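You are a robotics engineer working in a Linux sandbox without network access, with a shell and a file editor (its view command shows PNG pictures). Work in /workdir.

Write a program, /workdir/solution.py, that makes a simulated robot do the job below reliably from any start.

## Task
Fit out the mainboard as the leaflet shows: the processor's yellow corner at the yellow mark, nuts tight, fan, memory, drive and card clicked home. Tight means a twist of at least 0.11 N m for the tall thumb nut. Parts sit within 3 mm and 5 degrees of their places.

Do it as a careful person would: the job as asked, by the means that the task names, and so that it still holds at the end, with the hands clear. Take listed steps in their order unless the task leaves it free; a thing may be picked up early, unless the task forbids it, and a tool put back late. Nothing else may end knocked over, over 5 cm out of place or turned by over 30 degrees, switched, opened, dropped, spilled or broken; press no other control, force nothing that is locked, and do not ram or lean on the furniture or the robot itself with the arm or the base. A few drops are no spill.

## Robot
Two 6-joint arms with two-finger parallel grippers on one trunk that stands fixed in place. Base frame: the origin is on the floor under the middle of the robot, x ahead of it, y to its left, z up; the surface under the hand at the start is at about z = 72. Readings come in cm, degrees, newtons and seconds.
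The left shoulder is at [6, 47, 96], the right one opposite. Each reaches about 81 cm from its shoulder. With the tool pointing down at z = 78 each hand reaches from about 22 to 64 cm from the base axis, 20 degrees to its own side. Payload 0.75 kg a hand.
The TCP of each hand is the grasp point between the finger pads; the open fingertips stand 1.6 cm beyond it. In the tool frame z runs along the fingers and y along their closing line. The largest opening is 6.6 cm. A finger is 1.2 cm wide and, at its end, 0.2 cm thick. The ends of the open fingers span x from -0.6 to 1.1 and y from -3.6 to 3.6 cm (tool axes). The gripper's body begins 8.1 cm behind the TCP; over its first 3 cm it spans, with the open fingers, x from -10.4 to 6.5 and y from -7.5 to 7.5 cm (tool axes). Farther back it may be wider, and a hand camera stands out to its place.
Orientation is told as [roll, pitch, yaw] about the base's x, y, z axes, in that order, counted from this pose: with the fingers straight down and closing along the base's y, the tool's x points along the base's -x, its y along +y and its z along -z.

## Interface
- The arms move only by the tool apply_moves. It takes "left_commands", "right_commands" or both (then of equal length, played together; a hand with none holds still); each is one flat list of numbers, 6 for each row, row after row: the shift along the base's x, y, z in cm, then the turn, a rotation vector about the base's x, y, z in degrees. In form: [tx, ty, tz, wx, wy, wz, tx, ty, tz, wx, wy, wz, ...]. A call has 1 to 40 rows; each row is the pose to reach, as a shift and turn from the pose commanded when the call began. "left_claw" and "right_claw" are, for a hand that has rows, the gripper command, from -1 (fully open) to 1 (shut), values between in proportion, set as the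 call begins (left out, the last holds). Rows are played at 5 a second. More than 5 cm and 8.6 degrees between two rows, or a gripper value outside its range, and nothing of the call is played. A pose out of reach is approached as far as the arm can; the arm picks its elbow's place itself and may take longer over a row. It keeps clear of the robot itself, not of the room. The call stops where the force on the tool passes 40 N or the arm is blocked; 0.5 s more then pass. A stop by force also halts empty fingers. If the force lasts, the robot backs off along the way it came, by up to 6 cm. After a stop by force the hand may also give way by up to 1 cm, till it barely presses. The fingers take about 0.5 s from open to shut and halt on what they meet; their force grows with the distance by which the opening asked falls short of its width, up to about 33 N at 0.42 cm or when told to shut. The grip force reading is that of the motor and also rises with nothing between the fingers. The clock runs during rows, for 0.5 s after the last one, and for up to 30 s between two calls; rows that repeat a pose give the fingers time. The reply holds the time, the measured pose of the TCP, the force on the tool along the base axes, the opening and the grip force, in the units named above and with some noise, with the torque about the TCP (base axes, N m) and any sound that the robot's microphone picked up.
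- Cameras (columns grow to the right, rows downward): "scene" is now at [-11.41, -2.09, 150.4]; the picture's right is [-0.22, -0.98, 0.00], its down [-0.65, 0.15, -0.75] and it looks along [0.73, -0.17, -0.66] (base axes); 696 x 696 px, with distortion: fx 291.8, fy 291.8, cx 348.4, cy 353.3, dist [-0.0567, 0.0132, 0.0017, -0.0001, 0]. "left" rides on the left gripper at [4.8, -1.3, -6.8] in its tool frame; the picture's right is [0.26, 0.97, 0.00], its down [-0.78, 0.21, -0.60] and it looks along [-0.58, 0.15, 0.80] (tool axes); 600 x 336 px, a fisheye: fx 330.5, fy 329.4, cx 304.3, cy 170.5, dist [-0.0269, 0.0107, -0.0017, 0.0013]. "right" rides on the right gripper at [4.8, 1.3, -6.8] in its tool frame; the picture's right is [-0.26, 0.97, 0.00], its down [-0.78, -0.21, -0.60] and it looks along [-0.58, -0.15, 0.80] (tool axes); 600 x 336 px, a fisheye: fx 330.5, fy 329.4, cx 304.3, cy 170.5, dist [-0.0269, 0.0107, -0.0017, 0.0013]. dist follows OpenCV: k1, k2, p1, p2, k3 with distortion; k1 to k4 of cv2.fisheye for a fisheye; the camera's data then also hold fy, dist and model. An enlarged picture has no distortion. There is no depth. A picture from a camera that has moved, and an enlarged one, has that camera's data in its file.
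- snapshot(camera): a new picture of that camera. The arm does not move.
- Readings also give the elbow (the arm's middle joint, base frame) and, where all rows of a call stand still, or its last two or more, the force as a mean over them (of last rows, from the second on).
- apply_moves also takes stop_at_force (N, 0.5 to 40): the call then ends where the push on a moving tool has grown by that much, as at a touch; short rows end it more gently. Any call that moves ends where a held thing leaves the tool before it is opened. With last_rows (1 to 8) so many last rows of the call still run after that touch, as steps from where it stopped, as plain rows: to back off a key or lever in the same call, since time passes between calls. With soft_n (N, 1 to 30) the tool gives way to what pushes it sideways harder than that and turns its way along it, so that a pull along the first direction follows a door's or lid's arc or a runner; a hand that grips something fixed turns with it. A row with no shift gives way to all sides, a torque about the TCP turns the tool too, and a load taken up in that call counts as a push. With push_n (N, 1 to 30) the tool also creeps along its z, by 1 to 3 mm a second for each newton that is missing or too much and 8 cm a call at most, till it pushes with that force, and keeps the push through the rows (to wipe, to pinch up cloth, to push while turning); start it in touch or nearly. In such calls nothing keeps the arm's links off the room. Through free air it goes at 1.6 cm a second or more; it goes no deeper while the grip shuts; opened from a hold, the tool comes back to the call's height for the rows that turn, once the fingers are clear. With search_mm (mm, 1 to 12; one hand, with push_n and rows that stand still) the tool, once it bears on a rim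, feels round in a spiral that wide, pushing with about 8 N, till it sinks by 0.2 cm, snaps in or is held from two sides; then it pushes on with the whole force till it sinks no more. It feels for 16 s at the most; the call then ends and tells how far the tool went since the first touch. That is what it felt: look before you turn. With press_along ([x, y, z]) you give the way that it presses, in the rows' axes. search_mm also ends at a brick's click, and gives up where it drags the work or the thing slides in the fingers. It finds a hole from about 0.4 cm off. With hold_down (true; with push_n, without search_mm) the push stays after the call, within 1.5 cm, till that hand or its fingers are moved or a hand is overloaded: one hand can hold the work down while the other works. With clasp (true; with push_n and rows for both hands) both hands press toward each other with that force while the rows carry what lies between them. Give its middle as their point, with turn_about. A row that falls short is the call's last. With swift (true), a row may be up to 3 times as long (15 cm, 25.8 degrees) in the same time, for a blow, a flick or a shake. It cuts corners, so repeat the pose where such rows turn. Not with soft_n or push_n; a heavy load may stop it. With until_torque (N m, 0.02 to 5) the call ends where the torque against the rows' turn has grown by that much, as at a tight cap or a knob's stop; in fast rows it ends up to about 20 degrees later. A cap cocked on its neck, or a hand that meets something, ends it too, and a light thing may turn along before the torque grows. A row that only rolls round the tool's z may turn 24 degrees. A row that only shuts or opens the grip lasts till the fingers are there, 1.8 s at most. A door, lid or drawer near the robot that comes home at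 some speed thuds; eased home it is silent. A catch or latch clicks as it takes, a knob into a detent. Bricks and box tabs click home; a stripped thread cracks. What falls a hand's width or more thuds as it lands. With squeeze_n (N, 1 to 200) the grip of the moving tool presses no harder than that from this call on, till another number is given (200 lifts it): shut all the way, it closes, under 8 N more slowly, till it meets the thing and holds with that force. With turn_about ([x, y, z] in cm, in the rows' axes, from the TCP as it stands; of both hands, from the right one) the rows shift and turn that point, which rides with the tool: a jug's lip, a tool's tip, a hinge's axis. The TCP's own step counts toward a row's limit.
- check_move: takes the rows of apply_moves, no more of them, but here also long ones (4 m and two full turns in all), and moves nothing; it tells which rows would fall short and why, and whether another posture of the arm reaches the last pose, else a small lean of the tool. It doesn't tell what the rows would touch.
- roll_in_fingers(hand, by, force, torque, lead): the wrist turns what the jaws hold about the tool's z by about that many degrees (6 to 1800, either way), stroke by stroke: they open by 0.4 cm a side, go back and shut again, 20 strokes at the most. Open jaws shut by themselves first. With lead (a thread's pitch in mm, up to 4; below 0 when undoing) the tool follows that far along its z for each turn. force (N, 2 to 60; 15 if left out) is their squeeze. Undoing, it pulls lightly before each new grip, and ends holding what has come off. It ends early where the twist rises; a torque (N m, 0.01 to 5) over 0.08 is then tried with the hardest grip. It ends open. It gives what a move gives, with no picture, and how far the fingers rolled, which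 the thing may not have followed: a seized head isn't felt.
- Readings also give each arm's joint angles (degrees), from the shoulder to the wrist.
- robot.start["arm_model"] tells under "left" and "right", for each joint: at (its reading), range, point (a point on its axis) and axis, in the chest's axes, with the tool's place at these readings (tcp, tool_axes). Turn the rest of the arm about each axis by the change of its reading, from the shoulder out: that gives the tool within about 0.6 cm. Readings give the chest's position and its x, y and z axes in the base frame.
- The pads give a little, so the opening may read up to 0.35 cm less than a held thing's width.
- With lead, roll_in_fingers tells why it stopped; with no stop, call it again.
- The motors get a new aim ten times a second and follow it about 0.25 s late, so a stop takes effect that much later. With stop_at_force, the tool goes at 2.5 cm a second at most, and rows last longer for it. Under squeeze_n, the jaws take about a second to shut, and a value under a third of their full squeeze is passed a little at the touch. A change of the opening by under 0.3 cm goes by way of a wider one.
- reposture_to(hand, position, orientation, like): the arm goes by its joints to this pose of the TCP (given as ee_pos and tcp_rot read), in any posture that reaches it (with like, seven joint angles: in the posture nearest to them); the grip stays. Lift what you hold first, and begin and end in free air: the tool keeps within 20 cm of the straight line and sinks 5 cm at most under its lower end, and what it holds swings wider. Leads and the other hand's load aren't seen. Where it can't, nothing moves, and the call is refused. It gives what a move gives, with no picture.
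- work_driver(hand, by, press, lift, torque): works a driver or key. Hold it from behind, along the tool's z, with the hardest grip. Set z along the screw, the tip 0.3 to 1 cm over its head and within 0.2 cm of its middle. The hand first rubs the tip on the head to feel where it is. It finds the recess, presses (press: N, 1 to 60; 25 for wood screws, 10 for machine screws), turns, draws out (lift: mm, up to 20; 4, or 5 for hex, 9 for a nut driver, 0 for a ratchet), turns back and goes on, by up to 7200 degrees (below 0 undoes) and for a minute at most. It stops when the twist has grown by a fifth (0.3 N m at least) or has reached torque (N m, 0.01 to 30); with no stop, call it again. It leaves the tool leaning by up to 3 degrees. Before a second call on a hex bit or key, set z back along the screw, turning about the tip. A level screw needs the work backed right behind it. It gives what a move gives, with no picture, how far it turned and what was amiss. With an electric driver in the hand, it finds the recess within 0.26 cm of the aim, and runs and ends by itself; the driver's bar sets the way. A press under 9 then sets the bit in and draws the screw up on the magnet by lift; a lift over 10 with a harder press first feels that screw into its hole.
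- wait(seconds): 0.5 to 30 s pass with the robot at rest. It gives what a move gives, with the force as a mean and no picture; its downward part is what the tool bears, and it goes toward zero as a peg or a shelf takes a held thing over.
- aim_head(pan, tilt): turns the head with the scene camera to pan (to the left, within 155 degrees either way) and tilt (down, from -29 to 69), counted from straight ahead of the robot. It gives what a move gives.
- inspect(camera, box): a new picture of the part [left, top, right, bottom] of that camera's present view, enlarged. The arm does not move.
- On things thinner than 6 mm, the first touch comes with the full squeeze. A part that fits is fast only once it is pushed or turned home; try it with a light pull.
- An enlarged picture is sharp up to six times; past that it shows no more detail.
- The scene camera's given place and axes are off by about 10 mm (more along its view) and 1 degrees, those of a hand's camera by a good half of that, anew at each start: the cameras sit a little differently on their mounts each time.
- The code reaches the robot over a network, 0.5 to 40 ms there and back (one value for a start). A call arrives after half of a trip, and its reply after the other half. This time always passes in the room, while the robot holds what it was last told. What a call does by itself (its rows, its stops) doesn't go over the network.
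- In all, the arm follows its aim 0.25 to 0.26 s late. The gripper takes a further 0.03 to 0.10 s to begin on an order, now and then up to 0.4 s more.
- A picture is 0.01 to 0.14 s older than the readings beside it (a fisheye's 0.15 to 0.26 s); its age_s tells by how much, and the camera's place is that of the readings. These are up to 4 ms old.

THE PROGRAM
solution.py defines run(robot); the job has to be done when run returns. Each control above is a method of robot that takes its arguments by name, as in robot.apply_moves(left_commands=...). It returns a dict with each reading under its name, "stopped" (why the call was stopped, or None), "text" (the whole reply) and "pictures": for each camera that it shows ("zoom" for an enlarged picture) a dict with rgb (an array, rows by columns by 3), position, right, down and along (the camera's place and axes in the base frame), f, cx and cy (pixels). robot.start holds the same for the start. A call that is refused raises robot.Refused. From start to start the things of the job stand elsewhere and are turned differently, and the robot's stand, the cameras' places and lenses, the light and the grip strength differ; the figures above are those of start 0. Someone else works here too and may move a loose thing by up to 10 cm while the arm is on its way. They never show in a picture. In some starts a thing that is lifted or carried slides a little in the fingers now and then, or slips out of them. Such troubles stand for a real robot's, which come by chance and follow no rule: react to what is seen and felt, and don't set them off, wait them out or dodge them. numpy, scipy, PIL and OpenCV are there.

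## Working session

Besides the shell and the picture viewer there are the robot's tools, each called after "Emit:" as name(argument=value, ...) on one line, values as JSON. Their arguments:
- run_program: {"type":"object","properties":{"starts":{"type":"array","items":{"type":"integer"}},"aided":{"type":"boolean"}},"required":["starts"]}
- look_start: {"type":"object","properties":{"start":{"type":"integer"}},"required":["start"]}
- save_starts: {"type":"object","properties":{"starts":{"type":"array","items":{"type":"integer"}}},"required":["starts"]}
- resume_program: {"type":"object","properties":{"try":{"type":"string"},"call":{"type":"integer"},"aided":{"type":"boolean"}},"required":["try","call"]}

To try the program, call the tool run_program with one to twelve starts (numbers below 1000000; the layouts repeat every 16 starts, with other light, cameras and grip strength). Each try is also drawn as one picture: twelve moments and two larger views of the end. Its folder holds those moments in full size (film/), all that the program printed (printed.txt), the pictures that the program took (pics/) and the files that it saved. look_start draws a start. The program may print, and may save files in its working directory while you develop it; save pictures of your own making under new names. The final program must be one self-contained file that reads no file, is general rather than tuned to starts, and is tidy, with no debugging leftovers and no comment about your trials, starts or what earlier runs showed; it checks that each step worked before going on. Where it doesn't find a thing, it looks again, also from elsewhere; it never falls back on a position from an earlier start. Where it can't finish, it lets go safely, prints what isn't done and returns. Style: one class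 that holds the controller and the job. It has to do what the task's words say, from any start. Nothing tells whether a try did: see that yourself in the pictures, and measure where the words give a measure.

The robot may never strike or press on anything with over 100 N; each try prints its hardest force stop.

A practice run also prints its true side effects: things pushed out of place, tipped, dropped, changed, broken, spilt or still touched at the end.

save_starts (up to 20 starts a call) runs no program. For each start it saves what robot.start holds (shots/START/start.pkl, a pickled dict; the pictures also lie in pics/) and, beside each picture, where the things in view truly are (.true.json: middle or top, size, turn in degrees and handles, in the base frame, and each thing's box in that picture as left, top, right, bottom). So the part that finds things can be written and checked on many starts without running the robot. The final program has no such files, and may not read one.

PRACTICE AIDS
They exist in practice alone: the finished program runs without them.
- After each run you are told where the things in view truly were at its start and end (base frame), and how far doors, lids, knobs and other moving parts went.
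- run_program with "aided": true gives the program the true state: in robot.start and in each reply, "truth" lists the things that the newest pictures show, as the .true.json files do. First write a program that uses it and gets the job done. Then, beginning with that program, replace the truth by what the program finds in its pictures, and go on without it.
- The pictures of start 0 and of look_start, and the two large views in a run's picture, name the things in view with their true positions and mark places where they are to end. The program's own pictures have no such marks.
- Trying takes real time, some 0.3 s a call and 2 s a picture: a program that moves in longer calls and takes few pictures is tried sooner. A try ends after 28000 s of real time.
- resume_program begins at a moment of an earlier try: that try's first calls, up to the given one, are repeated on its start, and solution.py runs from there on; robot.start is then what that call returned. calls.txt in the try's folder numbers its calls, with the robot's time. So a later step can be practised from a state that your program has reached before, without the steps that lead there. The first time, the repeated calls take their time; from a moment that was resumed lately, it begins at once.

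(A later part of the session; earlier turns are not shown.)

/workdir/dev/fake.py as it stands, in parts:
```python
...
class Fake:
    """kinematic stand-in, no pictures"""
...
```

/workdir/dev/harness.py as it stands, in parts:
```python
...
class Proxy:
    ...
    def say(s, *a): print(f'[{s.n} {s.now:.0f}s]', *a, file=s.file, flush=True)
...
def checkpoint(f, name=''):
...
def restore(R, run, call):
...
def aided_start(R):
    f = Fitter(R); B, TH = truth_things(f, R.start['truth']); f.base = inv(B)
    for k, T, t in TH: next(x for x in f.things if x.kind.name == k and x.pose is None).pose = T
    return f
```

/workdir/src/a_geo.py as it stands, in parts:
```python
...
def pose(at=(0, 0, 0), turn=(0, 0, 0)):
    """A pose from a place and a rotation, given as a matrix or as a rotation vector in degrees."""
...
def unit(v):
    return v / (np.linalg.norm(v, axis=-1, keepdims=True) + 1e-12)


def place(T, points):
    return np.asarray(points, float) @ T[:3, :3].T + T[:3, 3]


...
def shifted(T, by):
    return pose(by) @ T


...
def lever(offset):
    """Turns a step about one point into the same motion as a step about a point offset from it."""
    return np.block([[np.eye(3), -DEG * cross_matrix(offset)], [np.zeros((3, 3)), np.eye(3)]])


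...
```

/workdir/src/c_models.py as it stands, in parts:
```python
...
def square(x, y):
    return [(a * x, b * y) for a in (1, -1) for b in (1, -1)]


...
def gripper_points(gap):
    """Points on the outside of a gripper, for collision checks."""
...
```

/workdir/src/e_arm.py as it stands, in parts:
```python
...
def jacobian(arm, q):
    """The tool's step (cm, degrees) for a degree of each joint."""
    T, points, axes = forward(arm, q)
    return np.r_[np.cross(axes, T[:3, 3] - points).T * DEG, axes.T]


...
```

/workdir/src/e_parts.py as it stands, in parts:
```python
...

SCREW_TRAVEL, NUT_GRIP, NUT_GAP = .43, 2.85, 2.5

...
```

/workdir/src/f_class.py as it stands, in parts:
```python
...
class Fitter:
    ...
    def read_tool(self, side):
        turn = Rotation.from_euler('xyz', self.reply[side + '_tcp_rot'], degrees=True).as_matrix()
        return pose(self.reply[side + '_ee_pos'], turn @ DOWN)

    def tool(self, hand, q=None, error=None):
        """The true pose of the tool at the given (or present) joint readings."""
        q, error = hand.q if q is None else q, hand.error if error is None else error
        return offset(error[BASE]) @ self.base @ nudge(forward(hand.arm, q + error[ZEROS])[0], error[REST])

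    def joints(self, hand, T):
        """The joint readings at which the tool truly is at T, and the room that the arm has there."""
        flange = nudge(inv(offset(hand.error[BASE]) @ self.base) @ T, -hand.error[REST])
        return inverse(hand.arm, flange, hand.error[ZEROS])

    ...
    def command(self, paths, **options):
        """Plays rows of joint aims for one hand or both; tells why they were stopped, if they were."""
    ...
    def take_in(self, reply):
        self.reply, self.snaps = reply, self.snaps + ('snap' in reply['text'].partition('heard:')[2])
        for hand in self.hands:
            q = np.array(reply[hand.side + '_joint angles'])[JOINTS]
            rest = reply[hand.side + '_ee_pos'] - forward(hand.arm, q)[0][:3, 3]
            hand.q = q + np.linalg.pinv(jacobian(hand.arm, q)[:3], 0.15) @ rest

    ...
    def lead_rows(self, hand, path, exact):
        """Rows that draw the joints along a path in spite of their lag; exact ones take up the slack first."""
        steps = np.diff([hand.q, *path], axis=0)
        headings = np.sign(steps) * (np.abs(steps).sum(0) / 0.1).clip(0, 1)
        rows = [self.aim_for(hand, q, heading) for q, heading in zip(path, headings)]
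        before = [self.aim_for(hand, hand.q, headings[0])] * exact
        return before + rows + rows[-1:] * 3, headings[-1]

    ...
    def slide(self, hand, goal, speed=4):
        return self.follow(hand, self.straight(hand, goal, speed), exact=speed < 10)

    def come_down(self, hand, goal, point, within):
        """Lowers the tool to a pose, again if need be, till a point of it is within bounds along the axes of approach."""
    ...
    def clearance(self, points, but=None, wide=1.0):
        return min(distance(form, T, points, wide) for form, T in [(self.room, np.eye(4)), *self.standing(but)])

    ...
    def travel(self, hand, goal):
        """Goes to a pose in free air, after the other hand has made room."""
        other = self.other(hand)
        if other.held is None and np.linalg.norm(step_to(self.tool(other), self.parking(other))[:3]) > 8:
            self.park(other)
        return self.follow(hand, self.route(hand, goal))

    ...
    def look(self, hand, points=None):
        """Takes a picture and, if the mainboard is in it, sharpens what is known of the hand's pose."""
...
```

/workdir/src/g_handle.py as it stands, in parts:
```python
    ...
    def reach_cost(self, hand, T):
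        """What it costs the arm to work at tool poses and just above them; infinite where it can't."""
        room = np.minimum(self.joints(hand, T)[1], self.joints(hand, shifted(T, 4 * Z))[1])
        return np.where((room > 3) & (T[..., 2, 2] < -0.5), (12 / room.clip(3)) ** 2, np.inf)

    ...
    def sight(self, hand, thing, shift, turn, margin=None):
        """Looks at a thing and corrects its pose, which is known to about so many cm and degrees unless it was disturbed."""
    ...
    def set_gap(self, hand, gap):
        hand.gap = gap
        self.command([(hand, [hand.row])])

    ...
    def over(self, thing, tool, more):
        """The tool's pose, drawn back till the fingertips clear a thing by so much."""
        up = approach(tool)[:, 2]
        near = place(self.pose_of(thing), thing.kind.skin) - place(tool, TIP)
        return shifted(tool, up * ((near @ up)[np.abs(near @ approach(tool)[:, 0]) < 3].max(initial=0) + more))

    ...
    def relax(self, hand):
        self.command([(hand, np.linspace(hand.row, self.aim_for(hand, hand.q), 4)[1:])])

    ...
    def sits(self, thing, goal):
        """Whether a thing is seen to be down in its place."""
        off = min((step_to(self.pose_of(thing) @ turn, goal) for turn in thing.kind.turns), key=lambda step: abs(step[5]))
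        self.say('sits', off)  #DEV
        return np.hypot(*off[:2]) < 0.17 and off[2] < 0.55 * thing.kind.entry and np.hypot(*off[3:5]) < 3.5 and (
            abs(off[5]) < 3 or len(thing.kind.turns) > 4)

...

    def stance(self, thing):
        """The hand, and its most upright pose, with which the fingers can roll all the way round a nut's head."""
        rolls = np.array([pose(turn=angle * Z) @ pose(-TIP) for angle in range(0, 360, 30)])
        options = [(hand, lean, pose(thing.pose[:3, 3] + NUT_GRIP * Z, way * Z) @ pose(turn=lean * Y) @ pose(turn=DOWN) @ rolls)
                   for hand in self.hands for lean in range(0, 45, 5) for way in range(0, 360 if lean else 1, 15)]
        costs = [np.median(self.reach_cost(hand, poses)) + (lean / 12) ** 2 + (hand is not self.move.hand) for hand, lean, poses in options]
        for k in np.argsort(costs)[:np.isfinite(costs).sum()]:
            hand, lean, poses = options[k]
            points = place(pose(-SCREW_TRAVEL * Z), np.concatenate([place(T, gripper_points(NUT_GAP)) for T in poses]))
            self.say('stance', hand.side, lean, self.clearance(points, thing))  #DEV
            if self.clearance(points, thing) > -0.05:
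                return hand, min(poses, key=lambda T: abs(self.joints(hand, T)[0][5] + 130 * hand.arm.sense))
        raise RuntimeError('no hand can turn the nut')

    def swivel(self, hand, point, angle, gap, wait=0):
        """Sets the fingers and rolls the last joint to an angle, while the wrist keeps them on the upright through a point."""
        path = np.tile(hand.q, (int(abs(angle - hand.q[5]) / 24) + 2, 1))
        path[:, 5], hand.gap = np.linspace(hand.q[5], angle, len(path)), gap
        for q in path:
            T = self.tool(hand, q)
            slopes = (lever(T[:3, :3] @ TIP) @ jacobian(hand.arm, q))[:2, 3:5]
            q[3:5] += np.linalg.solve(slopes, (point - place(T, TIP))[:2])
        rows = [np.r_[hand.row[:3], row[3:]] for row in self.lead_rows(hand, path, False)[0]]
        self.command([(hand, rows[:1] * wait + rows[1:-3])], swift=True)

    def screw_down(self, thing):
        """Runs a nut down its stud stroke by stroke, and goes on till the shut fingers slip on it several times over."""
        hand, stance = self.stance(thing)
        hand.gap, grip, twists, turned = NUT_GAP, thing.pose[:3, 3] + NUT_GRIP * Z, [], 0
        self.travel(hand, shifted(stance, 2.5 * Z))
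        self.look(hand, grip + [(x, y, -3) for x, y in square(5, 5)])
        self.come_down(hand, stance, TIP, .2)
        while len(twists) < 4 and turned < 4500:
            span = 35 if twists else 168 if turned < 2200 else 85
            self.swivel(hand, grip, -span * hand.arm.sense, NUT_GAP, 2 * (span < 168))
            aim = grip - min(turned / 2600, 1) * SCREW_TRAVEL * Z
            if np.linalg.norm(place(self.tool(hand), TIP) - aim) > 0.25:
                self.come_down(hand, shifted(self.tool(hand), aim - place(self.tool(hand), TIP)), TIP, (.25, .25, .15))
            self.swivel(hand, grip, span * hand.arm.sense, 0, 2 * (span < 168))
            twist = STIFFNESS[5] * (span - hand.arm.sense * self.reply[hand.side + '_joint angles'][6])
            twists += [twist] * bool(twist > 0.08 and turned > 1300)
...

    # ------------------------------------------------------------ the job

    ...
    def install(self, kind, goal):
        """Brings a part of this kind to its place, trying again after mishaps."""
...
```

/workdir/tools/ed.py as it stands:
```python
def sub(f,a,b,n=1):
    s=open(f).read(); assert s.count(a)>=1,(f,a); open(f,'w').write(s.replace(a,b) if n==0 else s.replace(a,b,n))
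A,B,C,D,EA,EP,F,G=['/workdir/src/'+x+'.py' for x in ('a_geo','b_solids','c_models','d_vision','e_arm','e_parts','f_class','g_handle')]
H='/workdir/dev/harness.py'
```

```bash
cd /workdir; cat dev/t17.py | head -60; cat dev/lib.py | head -60
```

```text
exec(open('/workdir/dev/fake.py').read().split("if __name__")[0])
os.makedirs('/tmp/fake',exist_ok=True); os.chdir('/tmp/fake')
for k in map(int,sys.argv[1:]):
    f=aided_start(Proxy(Fake(k))); out=[]; t0=time.time(); f.say=lambda *a:None
    P=pickle.load(open(f'/workdir/dev/found_{k}.pkl','rb'))
    if all(p is not None for p in P):
        for t,p in zip(f.things,P): t.pose=p
    for kind in f.kinds:
        for goal in kind.places:
            s=kind.name[:4]+' '
            for i in range(3):
                m=f.move=min((f.plan(t,goal) for t in f.things if t.kind is kind and not t.done),key=lambda m:m.cost); t=m.thing
                if np.isinf(m.cost): s+='NONE'; break
                s+=f'{m.hand.side[0]}{m.grasp.pitch}'+(f'/{m.grasp.shift}' if m.grasp.shift else '')+(f'sk{m.skew}' if m.skew else '')+f'({m.cost:.1f})'; t.pose=m.to
                if m.meeting is not None: s+=f'=H{m.regrasp.pitch}/{m.regrasp.shift}'
                if m.last: break
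                s+=f'>{m.to[0,3]:.0f},{m.to[1,3]:.0f}>'
            t.pose=goal; t.done=True
            if kind.name=='nut':
                try: h,T=f.stance(t); s+=f'[{h.side[0]}{np.degrees(np.arccos(-T[2,2])):.0f}]'
                except RuntimeError: s+='[NOSTANCE]'
                t.pose=shifted(goal,-.43*Z)
            out.append(s)
    print(k,' | '.join(out),round(time.time()-t0,1),flush=True)
import glob, json, pickle, sys, os, time
PAR = json.load(open('/workdir/dev/par.json')) if os.path.exists('/workdir/dev/par.json') else {}
USED = {}
def P(name, default):
    USED[name] = default
    return PAR.get(name, default)
for _f in sorted(glob.glob('/workdir/src/[a-e]_*.py')): exec(compile(open(_f).read(), _f, 'exec'))
np.set_printoptions(precision=2, suppress=True, linewidth=200)
def load_pic(f):
    c = json.load(open(f+'.json')); c['rgb'] = cv2.imread(f+'.png')[..., ::-1]
    v = view_of(c); v.name = f
    return v
def tool_of(r, h): return pose(r[h+'_ee_pos'], Rotation.from_euler('xyz', r[h+'_tcp_rot'], degrees=True).as_matrix() @ DOWN)
def overlay(view, things, others=(), s=2, gamma=.75, crop=None, count=2500):
    im = cv2.resize((255*(view.rgb[..., ::-1]/255)**gamma).astype(np.uint8), None, fx=s, fy=s, interpolation=cv2.INTER_CUBIC)
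    for k, (form, T) in enumerate(things):
        e = outline(view, form, T, [t for j, t in enumerate(things) if j != k]+list(others), count=count)
        for p in e.pixels:
            cv2.circle(im, tuple(int(v) for v in ((p+.5)*s-.5)*16), 12, [(255,0,255),(0,255,255),(0,0,255),(255,255,0)][k % 4], -1, cv2.LINE_AA, 4)
    if crop is not None: im = im[int(crop[1]*s):int(crop[3]*s), int(crop[0]*s):int(crop[2]*s)]
    return im
def sheet(ims, cols, size=None, out='/workdir/view/m.png'):
    if size: ims = [cv2.resize(i, None, fx=size/max(i.shape[:2]), fy=size/max(i.shape[:2]), interpolation=cv2.INTER_AREA) for i in ims]
    H = max(i.shape[0] for i in ims); W = max(i.shape[1] for i in ims)
    ims = [np.pad(i, ((0, H-i.shape[0]), (0, W-i.shape[1]), (0, 0))) for i in ims]
    while len(ims) % cols: ims.append(ims[0]*0)
    cv2.imwrite(out, np.vstack([np.hstack(ims[i:i+cols]) for i in range(0, len(ims), cols)]))
MOUNT={'left':pose([4.75,-1.257,-6.78],[-31.14,-23.95,72.42]),'right':pose([4.75,1.257,-6.78],[-25.69,-33.34,100.8])}
KIND={'processor':'processor','finned heatsink':'heatsink','tall thumb nut':'nut','white heatsink fan':'fan','red memory stick':'stick','plug-in drive':'drive','graphics card':'card'}
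def truth_of(k): return json.load(open(f'/workdir/shots/{k%16}/pics/000_scene.true.json'))['things']
def true_pose(t):
    k=KIND[t['name']]; c=np.array(t['centre'])
    T=pose(c,[0,0,t['yaw']+90])
    return T@pose([.75*(k=='card'),-.52*(k=='card'),-t['size'][2]/2])
def plot(panels, cols, w=300, h=240, out='/workdir/view/m.png'):
    ims=[]; C=[(200,60,0),(0,0,220),(0,150,0),(150,0,150),(0,140,200),(80,80,80)]
    for title,series in panels:
        im=np.full((h,w,3),255,np.uint8); A=np.concatenate([np.c_[x,y] for x,y in series]); lo,hi=A.min(0),A.max(0)+1e-9
        f=lambda p:(np.array([8,h-16])+(p-lo)/(hi-lo)*[w-16,-(h-34)])
        z=f(np.zeros(2)).astype(int); cv2.line(im,(0,z[1]),(w,z[1]),(200,200,200)); cv2.line(im,(z[0],0),(z[0],h),(200,200,200))
        for k,(x,y) in enumerate(series):
            p=f(np.c_[x,y]).astype(np.int32); cv2.polylines(im,[p],False,C[k%6],1,cv2.LINE_AA)
            for u in p: cv2.circle(im,tuple(map(int,u)),1,C[k%6],-1)
        cv2.putText(im,f'{title} y {lo[1]:.2f}..{hi[1]:.2f}',(2,11),0,.38,(0,0,0)); cv2.putText(im,f'x {lo[0]:.2f}..{hi[0]:.2f}',(2,h-3),0,.38,(0,0,0)); cv2.rectangle(im,(0,0),(w-1,h-1),(0,0,0)); ims.append(im)
    sheet(ims,cols,out=out)
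```

```bash
cd /workdir; export OMP_NUM_THREADS=1 OPENBLAS_NUM_THREADS=1; cat > dev/t40.py <<'E'
exec(open('/workdir/dev/fake.py').read().split("if __name__")[0])
os.makedirs('/tmp/fake',exist_ok=True); os.chdir('/tmp/fake')
for k in (0,1,2,3,4,6,11,12):
    f=aided_start(Proxy(Fake(k))); out=[]
    for goal in f.kinds[2].places:
        s=''
        for hand in f.hands:
            res=[]
            for lean in range(0,45,3):
                T=np.array([pose(goal[:3,3]+2.5*Z,way*Z)@pose(turn=lean*Y)@pose(turn=DOWN)@pose(-TIP) for way in range(0,360,10)])
                q,_=f.joints(hand,T); res.append((q[:,2]+hand.arm.crank).max())
            res=np.array(res)
            s+=hand.side[0]+'/'.join(str(3*np.argmax(res>b)) if (res>b).any() else '-' for b in (11,16,22))+' '
        out.append(s)
    print(k, inv(f.base)[:2,3], ' | '.join(out))
print(f.left.arm)
E
python dev/t40.py
```

```text
0 [ 50.3 -18. ] l-/-/- r3/3/3  | l-/-/- r0/0/0  | l42/42/- r0/0/0  | l-/-/- r0/0/0 
1 [45.3 -8. ] l18/21/21 r9/9/12  | l36/39/39 r0/0/0  | l9/9/12 r0/0/0  | l27/27/27 r0/0/0 
2 [50.3  2. ] l9/12/12 r39/39/42  | l24/24/27 r21/24/24  | l0/0/0 r27/27/30  | l12/15/15 r12/12/12 
3 [40.3 -3. ] l0/0/3 r9/9/12  | l15/18/18 r0/0/0  | l0/0/0 r0/0/3  | l6/9/9 r0/0/0 
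4 [45.3 -3. ] l9/9/12 r18/18/21  | l24/27/27 r3/3/6  | l0/0/0 r9/9/9  | l15/15/18 r0/0/0 
6 [ 40.3 -13. ] l21/21/24 r0/0/0  | l42/42/- r0/0/0  | l12/12/15 r0/0/0  | l30/33/33 r0/0/0 
11 [50.3 -8. ] l30/30/30 r18/18/21  | l-/-/- r6/6/6  | l18/18/18 r6/6/9  | l36/36/36 r0/0/0 
12 [ 40.3 -18. ] l33/33/36 r0/0/0  | l-/-/- r0/0/0  | l24/24/27 r0/0/0  | l-/-/- r0/0/0 
namespace(shoulder=array([ 5.99, 46.99, 96.  ]), sense=np.float64(-1.0), range=array([[-175.,  175.],
       [-104.,   70.],
       [   2.,  178.],
       [-175.,  175.],
       [-105.,  126.],
       [-175.,  175.]]), upper=np.float64(30.583945134661747), fore=np.float64(29.997243206668173), hand=np.float64(19.972415978043315), crank=np.float64(-11.24483978079136))
```

```bash
cd /workdir
python - <<'E'
exec(open('/workdir/tools/ed.py').read())
s=open(G).read()
a=s.index("    def stance(self, thing):"); b=s.index("    # ------------------------------------------------------------ the job")
new='''    def stance(self, thing):
        """The hand, and its most upright pose, with which the fingers can roll all the way round a nut's head."""
        rolls = np.array([pose(turn=angle * Z) @ pose(-PINCH) for angle in range(0, 360, 30)])
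        options = [(hand, lean, pose(thing.pose[:3, 3] + (NUT_GRIP - lean / 90) * Z, way * Z) @ pose(turn=lean * Y) @ pose(turn=DOWN) @ rolls)
                   for hand in self.hands for lean in range(0, 36, 3) for way in range(0, 360 if lean else 1, 15)]
        options = [o for o in options if o[1] >= getattr(self, 'least_lean', 0)]  #DEV
        costs = [np.median(self.reach_cost(hand, poses)) + lean / 4 + (hand is not self.move.hand) for hand, lean, poses in options]
        for k in np.argsort(costs)[:np.isfinite(costs).sum()]:
            hand, lean, poses = options[k]
            clear = self.clearance(np.concatenate([place(T, gripper_points(NUT_GAP)) for T in poses]), thing)
            if clear > 0.2:
                self.say('stance', hand.side, lean, clear)  #DEV
                return hand, min(poses, key=lambda T: abs(self.joints(hand, T)[0][5] + 130 * hand.arm.sense))
        raise RuntimeError('no hand can turn the nut')

    def swivel(self, hand, centre, angle):
        """Rolls the last joint to an angle, while the wrist keeps the fingers round the upright through a point."""
        angle *= hand.arm.sense
        path = np.tile(hand.q, (int(abs(angle - hand.q[5]) / 24) + 2, 1))
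        path[:, 5] = np.linspace(hand.q[5], angle, len(path))
        for q in path:
            T = self.tool(hand, q)
            slopes = (lever(T[:3, :3] @ PINCH) @ jacobian(hand.arm, q))[:2, 3:5]
            q[3:5] += np.linalg.solve(slopes, (centre - place(T, PINCH))[:2])
        rows = [np.r_[hand.row[:3], row[3:]] for row in self.lead_rows(hand, path, False)[0]]
        return self.command([(hand, rows[:1] * (2 * (hand.gap > 0)) + rows[1:-3])], swift=True)

    def stroke(self, hand, centre, span):
        """Turns a nut by twice the span, follows where its centre is felt to be, and gives the twist that it takes."""
        def feel():
            if not 1.25 < self.reply[hand.side + '_finger_gap'] < 2.15:
                raise RuntimeError('the fingers slid off the nut')
            across = unit(self.tool(hand)[:3, 1] * [1, 1, 0])
            self.shifts.append(round(float((place(self.tool(hand), PINCH) - centre) @ across), 2))  #DEV
            centre[:] += 0.7 * across * ((place(self.tool(hand), PINCH) - centre) @ across)

        self.shifts = []  #DEV
        hand.gap = NUT_GAP
        self.swivel(hand, centre, -span)
        astray = centre - place(self.tool(hand), PINCH)
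        if np.linalg.norm(astray) > 0.25:
            self.come_down(hand, shifted(self.tool(hand), astray), PINCH, (.2, .2, .2))
        self.set_gap(hand, 0)
        feel()
        self.swivel(hand, centre, span)
        twist = -self.read_tool(hand.side)[:3, 2] @ self.reply[hand.side + '_wrist_torque']
        self.say('stroke', span, 'twist', round(twist, 3), round(hand.arm.sense * (hand.row[5] - hand.q[5]), 2), 'astray', astray, place(self.tool(hand), PINCH) - centre, self.shifts, self.reply[hand.side + '_finger_gap'], self.reply[hand.side + '_grip_force'], self.nut_truth(self.move.thing))  #DEV
        feel()
        return twist

    def screw_down(self, thing):
        """Runs a nut down its stud in long strokes, then goes on in short ones till the fingers slip on it time after time."""
        thing.pose = seated = shifted(thing.pose, -SCREW_TRAVEL * Z)
        hand, stance = self.stance(thing)
        spans, twists = [168] * 6 + [100], []
        for _ in range(6):
            hand.gap, centre = NUT_GAP, place(stance, PINCH)
            self.travel(hand, shifted(stance, 2.5 * Z))
            self.look(hand, centre + [(x, y, -3) for x, y in square(5, 5)])
            self.come_down(hand, stance, PINCH, .2)
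            try:
                while spans:
                    self.stroke(hand, centre, spans.pop(0))
                for _ in range(14):
                    twists.append(self.stroke(hand, centre, 42))
            except RuntimeError as mishap:
                print(f'Tightening a nut: {mishap}')
                self.say('MISHAP', mishap)  #DEV
                spans = [42] * (4 * len(spans))
            self.set_gap(hand, NUT_GAP)
            self.slide(hand, self.over(thing, self.tool(hand), 1))
            self.sight(hand, thing, .2, 1, 2)
            down, thing.pose = self.sits(thing, seated), seated
            self.say('twists', np.array(twists), down)  #DEV
            if len(twists) > 10:
                return
        raise RuntimeError("a nut doesn't get tight")

'''
open(G,'w').write(s[:a]+new+s[b:])
sub(EP,"SCREW_TRAVEL, NUT_GRIP, NUT_GAP = .43, 2.85, 2.5","SCREW_TRAVEL, NUT_GRIP, NUT_GAP, PINCH = .43, 3.2, 2.4, TIP - .35 * Z")
E
cat > solution.py <<'E'
exec(open('/workdir/dev/harness.py').read())
def run(robot):
    R=Proxy(robot); R.watch=True; f=self=restore(R,'031',126); thing=f.move.thing
    try:
        f.least_lean=21; f.screw_down(thing); f.least_lean=0
        kind=f.kinds[2]; checkpoint(f,'nut'); thing=f.install(kind,kind.places[1]); checkpoint(f,'screw'); f.screw_down(thing)
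    except Exception: R.say(traceback.format_exc()); print(traceback.format_exc())
    pickle.dump(R.log,open('log.pkl','wb'))
E
export OMP_NUM_THREADS=1 OPENBLAS_NUM_THREADS=1; python dev/t17.py 2 11 4 | tr '|' '\n' | grep nut
```

```text
 nut l20(1.8)[l15] 
 nut l30(4.1)[r30] 
 nut l10(0.9)[l3] 
 nut l20(2.1)[l18] 
 nut r30(3.6)[l33] 
 nut r-40(5.9)[r9] 
 nut l25(2.7)[r12] 
 nut l-15(5.5)>-13,6>r5(0.8)[r0] 
 nut l15(1.7)[l15] 
 nut l35(4.1)[r9] 
 nut l10(0.9)[l3] 
 nut l-25(2.5)[r0] 
```

Emit:
resume_program(try="031_start3", call=126, aided=true)

```text
start 3: the program ran to its end; ended at 575 s after 219 calls; force stops 0; side effects: none; picture: runs/034_start3/film.png
truly, at the start (base frame, cm): processor middle [37.0, 16.0, 74.4], turned -90.0 degrees; finned heatsink middle [45.8, 36.6, 74.5], turned -30.0 degrees; tall thumb nut middle [32.5, 12.5, 75.1], turned 167.0 degrees; tall thumb nut middle [25.2, 19.0, 73.9], turned 167.0 degrees; tall thumb nut middle [31.6, 25.9, 75.1], turned 144.0 degrees; tall thumb nut middle [33.0, 37.1, 73.9], turned -74.0 degrees; white heatsink fan middle [45.5, 16.0, 73.9], turned -90.0 degrees; red memory stick middle [29.9, -26.5, 75.0], turned 180.0 degrees; red memory stick middle [34.9, -26.5, 75.0], turned 180.0 degrees; plug-in drive middle [32.5, -38.0, 75.0], turned -90.0 degrees; graphics card middle [43.8, -27.0, 76.7], turned -90.0 degrees; test mainboard middle [40.3, -3.0, 75.6], turned -90.0 degrees; blue kit board middle [38.5, -3.0, 73.2], turned -90.0 degrees; mainboard leaflet middle [64.3, 7.6, 85.7], turned -89.0 degrees
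truly, at the end (base frame, cm): finned heatsink middle [42.8, -1.5, 77.5], turned 90.0 degrees; tall thumb nut middle [45.7, 2.4, 78.4], turned 7.0 degrees; tall thumb nut middle [25.2, 19.0, 73.9], turned 167.0 degrees; tall thumb nut middle [45.8, -5.4, 78.4], turned -169.0 degrees; tall thumb nut middle [33.0, 37.1, 73.9], turned -74.0 degrees; white heatsink fan middle [45.5, 16.0, 73.9], turned -90.0 degrees; red memory stick middle [29.9, -26.5, 75.0], turned 180.0 degrees; red memory stick middle [34.9, -26.5, 75.0], turned 180.0 degrees; plug-in drive middle [32.5, -38.0, 75.0], turned -90.0 degrees; graphics card middle [43.8, -27.0, 76.7], turned -90.0 degrees; test mainboard middle [40.1, -2.9, 75.6], turned -90.0 degrees; blue kit board middle [38.5, -3.0, 73.2], turned -90.0 degrees; mainboard leaflet middle [64.3, 7.6, 85.7], turned -89.0 degrees; computer mouse middle [65.4, -30.9, 74.1], turned -94.0 degrees; blue brush middle [27.0, 71.3, 72.3], turned -82.0 degrees; plastic spudger middle [31.0, 71.0, 72.2], turned -94.0 degrees
```

```bash
cd /workdir; cat runs/034_start3/log.txt | grep -v "    follow" | cut -c1-300
```

```text
[126 251s] stance left 21 0.22318133013169658
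[128 254s] learn 0.69 2473 [-0.1   0.01  0.07 -0.2   0.72 -0.04]
[133 262s] stroke 168 twist 0.016 -0.07 astray [-0.04  0.03 -0.01] [ 0.07 -0.07  0.04] [0.13] 1.69 23.0 ([45.9, 2.3, 78.8], -104.0)
[137 271s] stroke 168 twist 0.044 0.53 astray [-0.03 -0.04 -0.07] [-0.07  0.01 -0.02] [-0.01] 1.68 23.1 ([45.8, 2.4, 78.7], -75.0)
[143 282s] stroke 168 twist 0.033 0.51 astray [-0.22 -0.1  -0.09] [-0.03  0.02 -0.09] [0.01] 1.64 22.5 ([45.8, 2.4, 78.6], -45.0)
[147 291s] stroke 168 twist 0.044 0.41 astray [ 0.09 -0.1   0.09] [-0.05  0.01 -0.06] [-0.03] 1.66 22.8 ([45.8, 2.4, 78.6], -15.0)
[151 299s] stroke 168 twist 0.011 0.41 astray [-0.11 -0.12  0.02] [-0.02  0.02 -0.07] [-0.01] 1.7 22.7 ([45.8, 2.4, 78.5], 12.0)
[155 307s] stroke 168 twist -0.016 0.61 astray [-0.12 -0.06  0.02] [-0.06  0.05 -0.05] [0.0] 1.7 23.0 ([45.8, 2.4, 78.4], 43.0)
[159 314s] stroke 100 twist -0.016 0.71 astray [-0.03 -0.08  0.05] [-0.08 -0.01  0.02] [0.07] 1.84 23.1 ([45.8, 2.4, 78.4], -151.0)
[163 318s] stroke 42 twist 0.098 1.11 astray [ 0.09 -0.17  0.03] [-0.03  0.11  0.01] [0.05] 1.56 22.7 ([45.8, 2.4, 78.4], 119.0)
[167 322s] stroke 42 twist 0.184 0.81 astray [ 0.06 -0.14  0.01] [-0.02  0.1   0.06] [0.04] 1.58 22.4 ([45.8, 2.4, 78.4], 33.0)
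[171 326s] stroke 42 twist 0.142 1.31 astray [ 0.04 -0.08 -0.08] [-0.    0.03  0.13] [0.03] 1.56 23.0 ([45.8, 2.4, 78.4], 16.0)
[175 330s] stroke 42 twist 0.104 1.31 astray [ 0.12 -0.16 -0.08] [-0.05  0.08  0.21] [0.02] 1.55 22.5 ([45.8, 2.4, 78.4], 14.0)
[179 335s] stroke 42 twist 0.198 1.21 astray [ 0.04 -0.09 -0.18] [-0.02  0.15  0.2 ] [0.02] 1.55 23.1 ([45.8, 2.4, 78.4], 14.0)
[183 338s] stroke 42 twist 0.115 1.51 astray [ 0.11 -0.11 -0.17] [-0.05  0.14  0.21] [0.01] 1.53 23.1 ([45.8, 2.4, 78.4], 13.0)
[189 346s] stroke 42 twist 0.119 1.31 astray [ 0.25 -0.2  -0.02] [ 0.01  0.03 -0.05] [-0.03] 1.61 23.2 ([45.8, 2.5, 78.4], 12.0)
[193 350s] stroke 42 twist 0.18 1.41 astray [ 0.02 -0.15  0.07] [0.02 0.01 0.  ] [-0.01] 1.58 23.1 ([45.8, 2.5, 78.4], 11.0)
[197 354s] stroke 42 twist 0.148 1.31 astray [ 0.   -0.06 -0.01] [-0.01 -0.02  0.06] [0.03] 1.56 22.7 ([45.8, 2.5, 78.4], 11.0)
[201 358s] stroke 42 twist 0.135 1.41 astray [ 0.01 -0.07 -0.03] [ 0.01 -0.01  0.12] [0.04] 1.59 22.9 ([45.8, 2.5, 78.4], 10.0)
[205 363s] stroke 42 twist 0.221 1.51 astray [ 0.03 -0.13 -0.08] [-0.01  0.03  0.16] [0.02] 1.56 23.4 ([45.8, 2.5, 78.4], 9.0)
[209 367s] stroke 42 twist 0.279 1.81 astray [ 0.05 -0.12 -0.14] [-0.03  0.12  0.19] [0.0] 1.56 22.8 ([45.8, 2.5, 78.4], 9.0)
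[214 373s] stroke 42 twist 0.163 1.91 astray [ 0.1  -0.16 -0.17] [ 0.01 -0.07 -0.03] [-0.02] 1.59 23.2 ([45.8, 2.5, 78.4], 8.0)
[218 377s] stroke 42 twist 0.212 1.51 astray [-0.04 -0.06  0.02] [-0.01  0.04  0.02] [0.03] 1.57 23.2 ([45.8, 2.5, 78.4], 8.0)
[221 380s] learn 0.74 1786 [-0.02  0.21 -0.02 -0.21  0.36  0.37]
[221 380s] sight nut True [(0.64, 0.13), (0.64, 0.12)] 407 [-0.05  0.05  0.06  0.66 -0.3   0.84]
[221 380s] sits [-0.05  0.05  0.06  0.66 -0.3   0.84]
[221 380s] twists [0.1  0.18 0.14 0.1  0.2  0.12 0.12 0.18 0.15 0.14 0.22 0.28 0.16 0.21] True
[221 380s] checkpoint nut
[221 380s] PLAN nut left 2.4 pitch -25 0 skew 0.0 True False
[223 388s] sight nut False [(0.81, 0.44), (0.8, 0.42)] 251 [-0.01 -0.09 -0.01  0.19 -0.67 -0.12]
[225 390s] sight nut False [(0.75, 0.44), (0.75, 0.45)] 401 [-0.   -0.04  0.18  0.32 -0.03 -0.35]
[226 393s] at grasp [ 0.05 -0.07  0.01  0.04 -0.2  -0.05]
[227 394s] gap 1.47 23.5
[229 396s] sight nut False [(0.71, 0.35), (0.71, 0.35)] 365 [ 0.02 -0.06 -0.02 -0.35 -1.18 -0.41]
[231 403s] learn 0.85 4744 [-0.05  0.18  0.04  0.39 -0.12  0.66]
[231 403s] sight nut True [(0.65, 0.12), (0.65, 0.12)] 365 [-0.01  0.03 -0.    0.05 -0.19 -0.53]
[233 406s] learn 0.84 4063 [-0.02 -0.01 -0.02 -0.21  0.16 -0.19]
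[233 406s] sight nut True [(0.68, 0.18), (0.68, 0.18)] 367 [-0.01  0.   -0.    0.19  0.26  0.04]
[233 406s] settled [ 0.08  0.04  0.09 -0.51 -0.02 -0.47]
[233 406s] checkpoint lined
[234 409s] down 1 [-0.02  0.01  0.05  0.05  0.12 -0.08] [-6.9, 8.7, 4.3]
[236 410s] learn 0.82 3674 [-0.01  0.06  0.   -0.03  0.08 -0.07]
[236 410s] sight nut True [(0.69, 0.22), (0.69, 0.22)] 322 [ 0.    0.01 -0.02  0.64  0.23 -0.22]
[236 410s] sits [ 0.03 -0.04 -0.06  0.6   0.1  -0.06]
[240 416s] learn 0.83 3418 [ 0.1  -0.11  0.04 -0.25 -0.08 -0.04]
[240 416s] sight nut True [(0.72, 0.27), (0.72, 0.27)] 367 [-0.03  0.02  0.    0.03 -0.14  1.15]
[240 416s] sits [ 0.   -0.02 -0.04  0.64 -0.05  1.21]
[240 416s] checkpoint screw
[240 416s] stance right 0 0.3500000000000001
[243 429s] learn 0.79 4963 [-0.    0.14 -0.   -0.23  0.04  0.72]
[248 438s] stroke 168 twist 0.027 0.68 astray [ 0.02  0.03 -0.04] [-0.02  0.01 -0.05] [-0.02] 1.51 23.3 ([45.9, -5.3, 78.8], 33.0)
[254 450s] stroke 168 twist 0.034 0.53 astray [-0.1  -0.19 -0.19] [-0.02 -0.06 -0.04] [0.0] 1.48 23.3 ([45.9, -5.3, 78.7], 58.0)
[258 458s] stroke 168 twist 0.034 0.83 astray [ 0.04 -0.03  0.07] [-0.02 -0.03 -0.09] [-0.01] 1.48 22.4 ([45.9, -5.3, 78.6], 78.0)
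[262 467s] stroke 168 twist 0.005 0.83 astray [-0.08 -0.05  0.  ] [ 0.03  0.03 -0.05] [0.01] 1.48 23.0 ([45.9, -5.3, 78.6], 103.0)
[268 479s] stroke 168 twist -0.004 0.83 astray [-0.1  -0.21 -0.17] [0.02 0.06 0.04] [-0.01] 1.47 22.4 ([45.9, -5.3, 78.5], 132.0)
[272 487s] stroke 168 twist 0.055 0.93 astray [-0.06 -0.07 -0.1 ] [0.02 0.03 0.03] [0.0] 1.48 23.0 ([45.9, -5.3, 78.4], 162.0)
[277 496s] stroke 100 twist 0.067 0.93 astray [-0.   -0.16 -0.25] [ 0.02 -0.03  0.05] [0.01] 1.49 22.6 ([45.9, -5.3, 78.4], -37.0)
[281 500s] stroke 42 twist 0.09 0.93 astray [ 0.1   0.05 -0.  ] [ 0.02 -0.02 -0.04] [0.02] 1.5 22.8 ([45.9, -5.3, 78.4], -104.0)
[285 504s] stroke 42 twist 0.131 1.43 astray [-0.03 -0.01 -0.05] [-0.12  0.    0.05] [-0.01] 1.5 23.0 ([45.9, -5.3, 78.4], -157.0)
[289 508s] stroke 42 twist 0.107 1.03 astray [-0.    0.04 -0.12] [-0.06 -0.02  0.17] [0.01] 1.5 23.1 ([45.9, -5.3, 78.4], -168.0)
[299 523s] stroke 42 twist 0.029 0.53 astray [ 0.13 -0.12 -0.19] [ 0.04 -0.   -0.02] [0.03] 1.51 22.7 ([45.9, -5.3, 78.4], -168.0)
[303 527s] stroke 42 twist 0.03 0.73 astray [ 0.08 -0.02  0.04] [-0.03  0.02 -0.02] [0.02] 1.49 23.2 ([45.8, -5.3, 78.4], -168.0)
[309 536s] stroke 42 twist 0.039 0.93 astray [0.09 0.01 0.29] [-0.   -0.01 -0.09] [0.0] 1.5 23.3 ([45.8, -5.3, 78.4], -168.0)
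[313 540s] stroke 42 twist 0.027 0.93 astray [0.11 0.08 0.07] [-0.03 -0.03  0.02] [0.03] 1.53 22.7 ([45.8, -5.3, 78.4], -168.0)
[317 544s] stroke 42 twist 0.018 0.93 astray [ 0.04 -0.02  0.01] [ 0.04 -0.04 -0.  ] [-0.0] 1.49 22.8 ([45.8, -5.3, 78.4], -168.0)
[321 548s] stroke 42 twist 0.04 0.53 astray [ 0.01 -0.07  0.02] [ 0.1  -0.01 -0.01] [0.02] 1.5 23.6 ([45.8, -5.4, 78.4], -168.0)
[325 553s] stroke 42 twist 0.041 0.93 astray [ 0.01 -0.1  -0.09] [ 0.08 -0.02  0.1 ] [0.0] 1.51 22.9 ([45.8, -5.4, 78.4], -169.0)
[329 557s] stroke 42 twist 0.04 0.93 astray [ 0.07 -0.13 -0.18] [ 0.06 -0.01  0.17] [0.02] 1.49 22.8 ([45.8, -5.4, 78.4], -169.0)
[333 561s] stroke 42 twist 0.069 0.53 astray [ 0.09 -0.09 -0.14] [ 0.06 -0.01  0.2 ] [0.04] 1.47 23.3 ([45.8, -5.4, 78.4], -169.0)
[338 567s] stroke 42 twist 0.039 0.93 astray [ 0.23 -0.13 -0.31] [ 0.05 -0.02  0.16] [-0.02] 1.53 23.1 ([45.8, -5.4, 78.4], -169.0)
[342 571s] stroke 42 twist -0.001 0.93 astray [ 0.07 -0.07 -0.11] [-0.01 -0.    0.14] [0.02] 1.52 23.5 ([45.8, -5.4, 78.4], -169.0)
[345 574s] learn 0.85 1791 [-0.21 -0.05  0.04  0.17  0.39 -0.06]
[345 574s] sight nut True [(0.66, 0.07), (0.67, 0.08)] 341 [-0.02  0.01 -0.15 -0.01  0.84  0.35]
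[345 574s] sits [-0.02  0.01 -0.15 -0.01  0.84  0.35]
[345 574s] twists [ 0.09  0.13  0.11  0.03  0.03  0.04  0.03  0.02  0.04  0.04  0.04  0.07  0.04 -0.  ] True
```

```bash
cd /workdir; cat > solution.py <<'E'
exec(open('/workdir/dev/harness.py').read())
def run(robot):
    R=Proxy(robot); R.watch=False; f=self=restore(R,'031',126); thing=f.move.thing
    def tq(): return round(-np.dot(self.reply[hand.side + '_wrist_torque'], self.read_tool(hand.side)[:3, 2]), 3)
    def tqs(n=3):
        t=[tq()]
        for i in range(n): self.take_in(R.wait(seconds=.5)); t.append(tq())
        return np.array(t)
    try:
        thing.pose = seated = shifted(thing.pose, -SCREW_TRAVEL * Z)
        hand, stance = self.stance(thing)
        hand.gap, centre = NUT_GAP, place(stance, PINCH)
        self.travel(hand, shifted(stance, 2.5 * Z))
        self.look(hand, centre + [(x, y, -3) for x, y in square(5, 5)])
        self.come_down(hand, stance, PINCH, .2)
        for span in [168]*6+[100,42]: self.stroke(hand, centre, span)
        R.watch=True
        self.set_gap(hand, NUT_GAP)
        self.slide(hand, self.over(thing, self.tool(hand), 1))
        self.say(self.nut_truth(thing))
        checkpoint(self, 'near')
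        axis = thing.pose[:3, 3] + 1.7 * Z
        poses = [pose(axis, a * Z) @ pose(turn=DOWN) @ pose((-.05, 0, -1.5)) for a in range(0, 360, 10)]
        mid = poses[24]
        hand.gap = 2.3
        self.travel(hand, shifted(mid, 3 * Z)); self.look(hand, centre + [(x, y, -3) for x, y in square(5, 5)])
        self.come_down(hand, mid, TIP, .2)
        q6 = hand.q[5]; s = hand.arm.sense
        def roll(a, gap, speed=8, **k):
            hand.gap = gap; row = hand.row.copy(); n = int(abs(a - row[5]) / speed) + 1
            rows = np.tile(row, (n, 1)); rows[:, 5] = np.linspace(row[5], a, n + 1)[1:]
            self.command([(hand, rows)], **k)
        for rep in range(4):
            roll(hand.row[5], 2.3); roll(q6 - 20 * s, 2.3); roll(hand.row[5], 0); self.relax(hand)
            self.say('grip', place(self.tool(hand), (.05, 0, 1.5)) - thing.pose[:3, 3], self.reply[hand.side + '_finger_gap'], self.reply[hand.side + '_grip_force'], tqs(2))
            for a in range(-16, 21, 4):
                roll(q6 + a * s, 0, 2.1); t = tqs(1)
                self.say('step', a, t, round(t.mean(), 3), round(s*(hand.row[5] - hand.q[5]), 2), self.reply[hand.side + '_finger_gap'], self.nut_truth(thing) if a%8==4 or rep>1 else '')
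        for rep in range(5):
            roll(hand.row[5], 2.3); roll(q6 - 20 * s, 2.3); roll(hand.row[5], 0); roll(q6 + 22 * s, 0, 22, swift=True)
            self.say('fast', tqs(1), self.reply[hand.side + '_finger_gap'], self.nut_truth(thing))
        for tilt in (8, 16):
          for rep in range(3):
            roll(hand.row[5], 2.3); roll(q6 - 20 * s, 2.3); roll(hand.row[5], 0)
            keep = hand.row.copy(); T = self.tool(hand); p = pose((.05, 0, .1))
            roll(q6 + 22 * s, 0, 8)
            self.say('mid', tqs(1), self.reply[hand.side + '_finger_gap'], self.nut_truth(thing))
          break
        roll(hand.row[5], 2.3)
        self.slide(hand, self.over(thing, self.tool(hand), 1))
        for lean in (0, 21):
            self.least_lean = lean
            hand, stance = self.stance(thing)
            hand.gap, centre = NUT_GAP, place(stance, PINCH)
            self.travel(hand, shifted(stance, 2.5 * Z))
            self.look(hand, centre + [(x, y, -3) for x, y in square(5, 5)])
            self.come_down(hand, stance, PINCH, .2)
            for span in [42]*5: self.stroke(hand, centre, span)
            self.set_gap(hand, NUT_GAP)
            self.slide(hand, self.over(thing, self.tool(hand), 1))
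    except Exception: R.say(traceback.format_exc()); print(traceback.format_exc())
    pickle.dump(R.log,open('log.pkl','wb'))
E
```

```text
(no output)
```

Emit:
resume_program(try="031_start3", call=126, aided=true)

```text
start 3: the program ran to its end; ended at 567 s after 266 calls; force stops 0; side effects: mb nut0 is still touched; picture: runs/035_start3/film.png
truly, at the start (base frame, cm): processor middle [37.0, 16.0, 74.4], turned -90.0 degrees; finned heatsink middle [45.8, 36.6, 74.5], turned -30.0 degrees; tall thumb nut middle [32.5, 12.5, 75.1], turned 167.0 degrees; tall thumb nut middle [25.2, 19.0, 73.9], turned 167.0 degrees; tall thumb nut middle [31.6, 25.9, 75.1], turned 144.0 degrees; tall thumb nut middle [33.0, 37.1, 73.9], turned -74.0 degrees; white heatsink fan middle [45.5, 16.0, 73.9], turned -90.0 degrees; red memory stick middle [29.9, -26.5, 75.0], turned 180.0 degrees; red memory stick middle [34.9, -26.5, 75.0], turned 180.0 degrees; plug-in drive middle [32.5, -38.0, 75.0], turned -90.0 degrees; graphics card middle [43.8, -27.0, 76.7], turned -90.0 degrees; test mainboard middle [40.3, -3.0, 75.6], turned -90.0 degrees; blue kit board middle [38.5, -3.0, 73.2], turned -90.0 degrees; mainboard leaflet middle [64.3, 7.6, 85.7], turned -89.0 degrees
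truly, at the end (base frame, cm): finned heatsink middle [42.8, -1.4, 77.5], turned 91.0 degrees; tall thumb nut middle [45.8, 2.4, 78.4], turned -27.0 degrees; tall thumb nut middle [25.2, 19.0, 73.9], turned 167.0 degrees; tall thumb nut middle [31.6, 25.9, 75.1], turned 144.0 degrees; tall thumb nut middle [33.0, 37.1, 73.9], turned -74.0 degrees; white heatsink fan middle [45.5, 16.0, 73.9], turned -90.0 degrees; red memory stick middle [29.9, -26.5, 75.0], turned 180.0 degrees; red memory stick middle [34.9, -26.5, 75.0], turned 180.0 degrees; plug-in drive middle [32.5, -38.0, 75.0], turned -90.0 degrees; graphics card middle [43.8, -27.0, 76.7], turned -90.0 degrees; test mainboard middle [40.3, -2.9, 75.6], turned -90.0 degrees; blue kit board middle [38.5, -3.0, 73.2], turned -90.0 degrees; mainboard leaflet middle [64.3, 7.6, 85.7], turned -89.0 degrees; laptop battery middle [28.0, -64.0, 72.8], turned -89.0 degrees; solid state drive middle [37.0, -60.0, 72.7], turned -92.0 degrees; blue parts tray middle [32.5, -71.0, 72.9], turned -90.0 degrees
Traceback (most recent call last):
  File "solution.py", line 58, in run
    for span in [42]*5: self.stroke(hand, centre, span)
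                        ~~~~~~~~~~~^^^^^^^^^^^^^^^^^^^^
  File "fitter", line 742, in stroke
  File "fitter", line 730, in feel
RuntimeError: the fingers slid off the nut
```

```bash
cd /workdir; cat runs/035_start3/log.txt | grep -v "    follow" | cut -c1-300
```

```text
[126 251s] stance left 3 0.3260175969615865
[128 254s] learn 0.61 2497 [-0.04  0.05 -0.03  0.33  0.51  0.21]
[136 271s] stroke 168 twist 0.026 0.67 astray [-0.   -0.02 -0.14] [-0.13  0.13  0.1 ] [0.06] 1.51 23.1 
[139 279s] stroke 168 twist 0.051 0.97 astray [ 0.08 -0.18 -0.02] [-0.13  0.1   0.03] [0.02] 1.52 23.0 
[143 289s] stroke 168 twist 0.052 0.68 astray [-0.25 -0.05 -0.27] [ 0.03  0.03 -0.09] [0.04] 1.52 22.9 
[146 297s] stroke 168 twist -0.008 0.48 astray [-0.   -0.07 -0.04] [-0.03  0.06  0.03] [0.05] 1.52 23.2 
[149 306s] stroke 168 twist 0.043 0.48 astray [-0.   -0.02 -0.13] [-0.02  0.04  0.13] [0.01] 1.49 22.9 
[152 314s] stroke 168 twist -0.002 0.68 astray [ 0.   -0.01 -0.23] [-0.02  0.07  0.25] [0.04] 1.47 23.6 
[158 326s] stroke 100 twist -0.013 0.76 astray [-0.02  0.05 -0.31] [-0.03  0.03  0.07] [0.06] 1.52 22.8 
[166 339s] stroke 42 twist 0.048 0.55 astray [-0.2   0.12 -0.17] [ 0.02 -0.04  0.01] [-0.02] 1.51 23.0 
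[169 342s] ([45.8, 2.4, 78.4], 144.0)
[169 342s] checkpoint near
[171 345s] learn 0.73 4382 [ 0.    0.01  0.04 -0.05  0.35  0.26]
[182 361s] grip [-0.09  0.06  1.52] 1.52 23.4 [-0.02 -0.01  0.01]
[184 363s] step -16 [0.05 0.06] 0.055 0.1 1.52 
[187 365s] step -12 [0.08 0.03] 0.056 0.2 1.52 ([45.8, 2.4, 78.4], 138.0)
[189 367s] step -8 [0.   0.02] 0.012 0.3 1.52 
[192 369s] step -4 [0.03 0.02] 0.026 0.2 1.52 ([45.8, 2.4, 78.4], 130.0)
[194 371s] step 0 [ 0.02 -0.01] 0.004 0.1 1.52 
[197 373s] step 4 [0.04 0.01] 0.025 -0.0 1.46 ([45.8, 2.4, 78.4], 122.0)
[199 375s] step 8 [0.04 0.05] 0.048 0.2 1.46 
[202 377s] step 12 [0.06 0.06] 0.064 0.3 1.46 ([45.8, 2.4, 78.4], 115.0)
[204 379s] step 16 [0.04 0.04] 0.038 0.1 1.46 
[207 381s] step 20 [ 0.01 -0.  ] 0.006 0.1 1.46 ([45.8, 2.4, 78.4], 107.0)
[213 388s] grip [-0.11 -0.04  2.11] 1.49 23.3 [-0.01 -0.   -0.05]
[215 389s] step -16 [0.05 0.07] 0.062 0.2 1.49 
[218 392s] step -12 [0.05 0.02] 0.032 0.3 1.49 ([45.8, 2.4, 78.4], 104.0)
[220 394s] step -8 [0.04 0.05] 0.046 0.2 1.49 
[223 396s] step -4 [-0.03  0.01] -0.011 -0.0 1.49 ([45.8, 2.4, 78.4], 96.0)
[225 397s] step 0 [0.04 0.03] 0.031 0.2 1.49 
[228 399s] step 4 [0.06 0.09] 0.077 0.2 1.49 ([45.8, 2.4, 78.4], 88.0)
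[230 401s] step 8 [0.1  0.07] 0.088 0.2 1.49 
[233 403s] step 12 [0.04 0.01] 0.027 0.1 1.49 ([45.8, 2.4, 78.4], 80.0)
[235 405s] step 16 [0.04 0.01] 0.026 0.1 1.49 
[238 407s] step 20 [0.02 0.05] 0.034 0.2 1.49 ([45.8, 2.4, 78.4], 72.0)
[244 414s] grip [-0.11 -0.11  2.35] 1.5 22.5 [-0.01  0.01 -0.02]
[247 416s] step -16 [0.08 0.08] 0.082 0.3 1.5 ([45.8, 2.4, 78.4], 70.0)
[250 418s] step -12 [0.03 0.04] 0.032 0.1 1.5 ([45.8, 2.4, 78.4], 65.0)
[253 420s] step -8 [0.09 0.06] 0.072 0.6 1.5 ([45.8, 2.4, 78.4], 62.0)
[256 422s] step -4 [0.01 0.07] 0.04 0.6 1.5 ([45.8, 2.4, 78.4], 58.0)
[259 424s] step 0 [0.07 0.05] 0.061 0.1 1.5 ([45.8, 2.4, 78.4], 53.0)
[262 426s] step 4 [0.06 0.06] 0.06 0.3 1.5 ([45.8, 2.4, 78.4], 49.0)
[265 428s] step 8 [0.06 0.08] 0.074 0.3 1.5 ([45.8, 2.4, 78.4], 45.0)
[268 430s] step 12 [0.08 0.06] 0.07 0.2 1.5 ([45.8, 2.4, 78.4], 41.0)
[271 432s] step 16 [0.05 0.05] 0.05 0.3 1.5 ([45.8, 2.4, 78.4], 37.0)
[274 434s] step 20 [0.1  0.05] 0.076 0.5 1.5 ([45.8, 2.4, 78.4], 33.0)
[280 441s] grip [-0.11 -0.2   2.48] 1.5 23.3 [-0.03 -0.03 -0.03]
[283 443s] step -16 [0.09 0.05] 0.07 0.4 1.5 ([45.8, 2.4, 78.4], 30.0)
[286 445s] step -12 [0.06 0.04] 0.049 0.2 1.5 ([45.8, 2.4, 78.4], 26.0)
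[289 446s] step -8 [0.05 0.06] 0.056 0.2 1.5 ([45.8, 2.4, 78.4], 22.0)
[292 448s] step -4 [0.1  0.09] 0.098 0.4 1.5 ([45.8, 2.4, 78.4], 18.0)
[295 450s] step 0 [0.06 0.04] 0.048 0.5 1.5 ([45.8, 2.4, 78.4], 14.0)
[298 452s] step 4 [0.11 0.07] 0.09 0.3 1.5 ([45.8, 2.4, 78.4], 10.0)
[301 454s] step 8 [0.08 0.07] 0.075 0.5 1.5 ([45.8, 2.4, 78.4], 7.0)
[304 456s] step 12 [0.14 0.11] 0.125 0.5 1.5 ([45.8, 2.4, 78.4], 3.0)
[307 458s] step 16 [0.13 0.06] 0.094 0.5 1.5 ([45.8, 2.4, 78.4], 0.0)
[310 460s] step 20 [0.12 0.1 ] 0.111 0.6 1.5 ([45.8, 2.4, 78.4], -3.0)
[316 466s] fast [0.08 0.1 ] 1.5 ([45.8, 2.4, 78.4], -19.0)
[322 471s] fast [0.17 0.15] 1.5 ([45.8, 2.4, 78.4], -19.0)
[328 477s] fast [0.14 0.12] 1.51 ([45.8, 2.4, 78.4], -21.0)
[334 482s] fast [0.19 0.14] 1.5 ([45.8, 2.4, 78.4], -23.0)
[340 488s] fast [0.17 0.12] 1.53 ([45.8, 2.5, 78.4], -24.0)
[346 494s] mid [0.27 0.21] 1.5 ([45.8, 2.4, 78.4], -25.0)
[352 501s] mid [0.28 0.21] 1.48 ([45.8, 2.4, 78.4], -26.0)
[358 507s] mid [0.19 0.19] 1.38 ([45.8, 2.4, 78.4], -26.0)
[360 510s] stance left 3 0.3260175969615865
[362 518s] learn 0.62 2522 [-0.01  0.06  0.07  0.46  0.37  0.54]
[375 539s] stroke 42 twist 0.096 1.07 astray [ 0.11 -0.1  -0.75] [-0.09  0.04  0.16] [0.08] 1.48 22.7 ([45.8, 2.4, 78.4], -27.0)
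[383 551s] stroke 42 twist 0.075 0.46 astray [ 0.14 -0.22  0.02] [-0.06  0.32 -0.19] [0.01] 1.51 22.9 ([45.8, 2.4, 78.4], -27.0)
[392 567s] Traceback (most recent call last):
  File "solution.py", line 58, in run
    for span in [42]*5: self.stroke(hand, centre, span)
                        ~~~~~~~~~~~^^^^^^^^^^^^^^^^^^^^
  File "fitter", line 742, in stroke
  File "fitter", line 730, in feel
RuntimeError: the fingers slid off the nut
```

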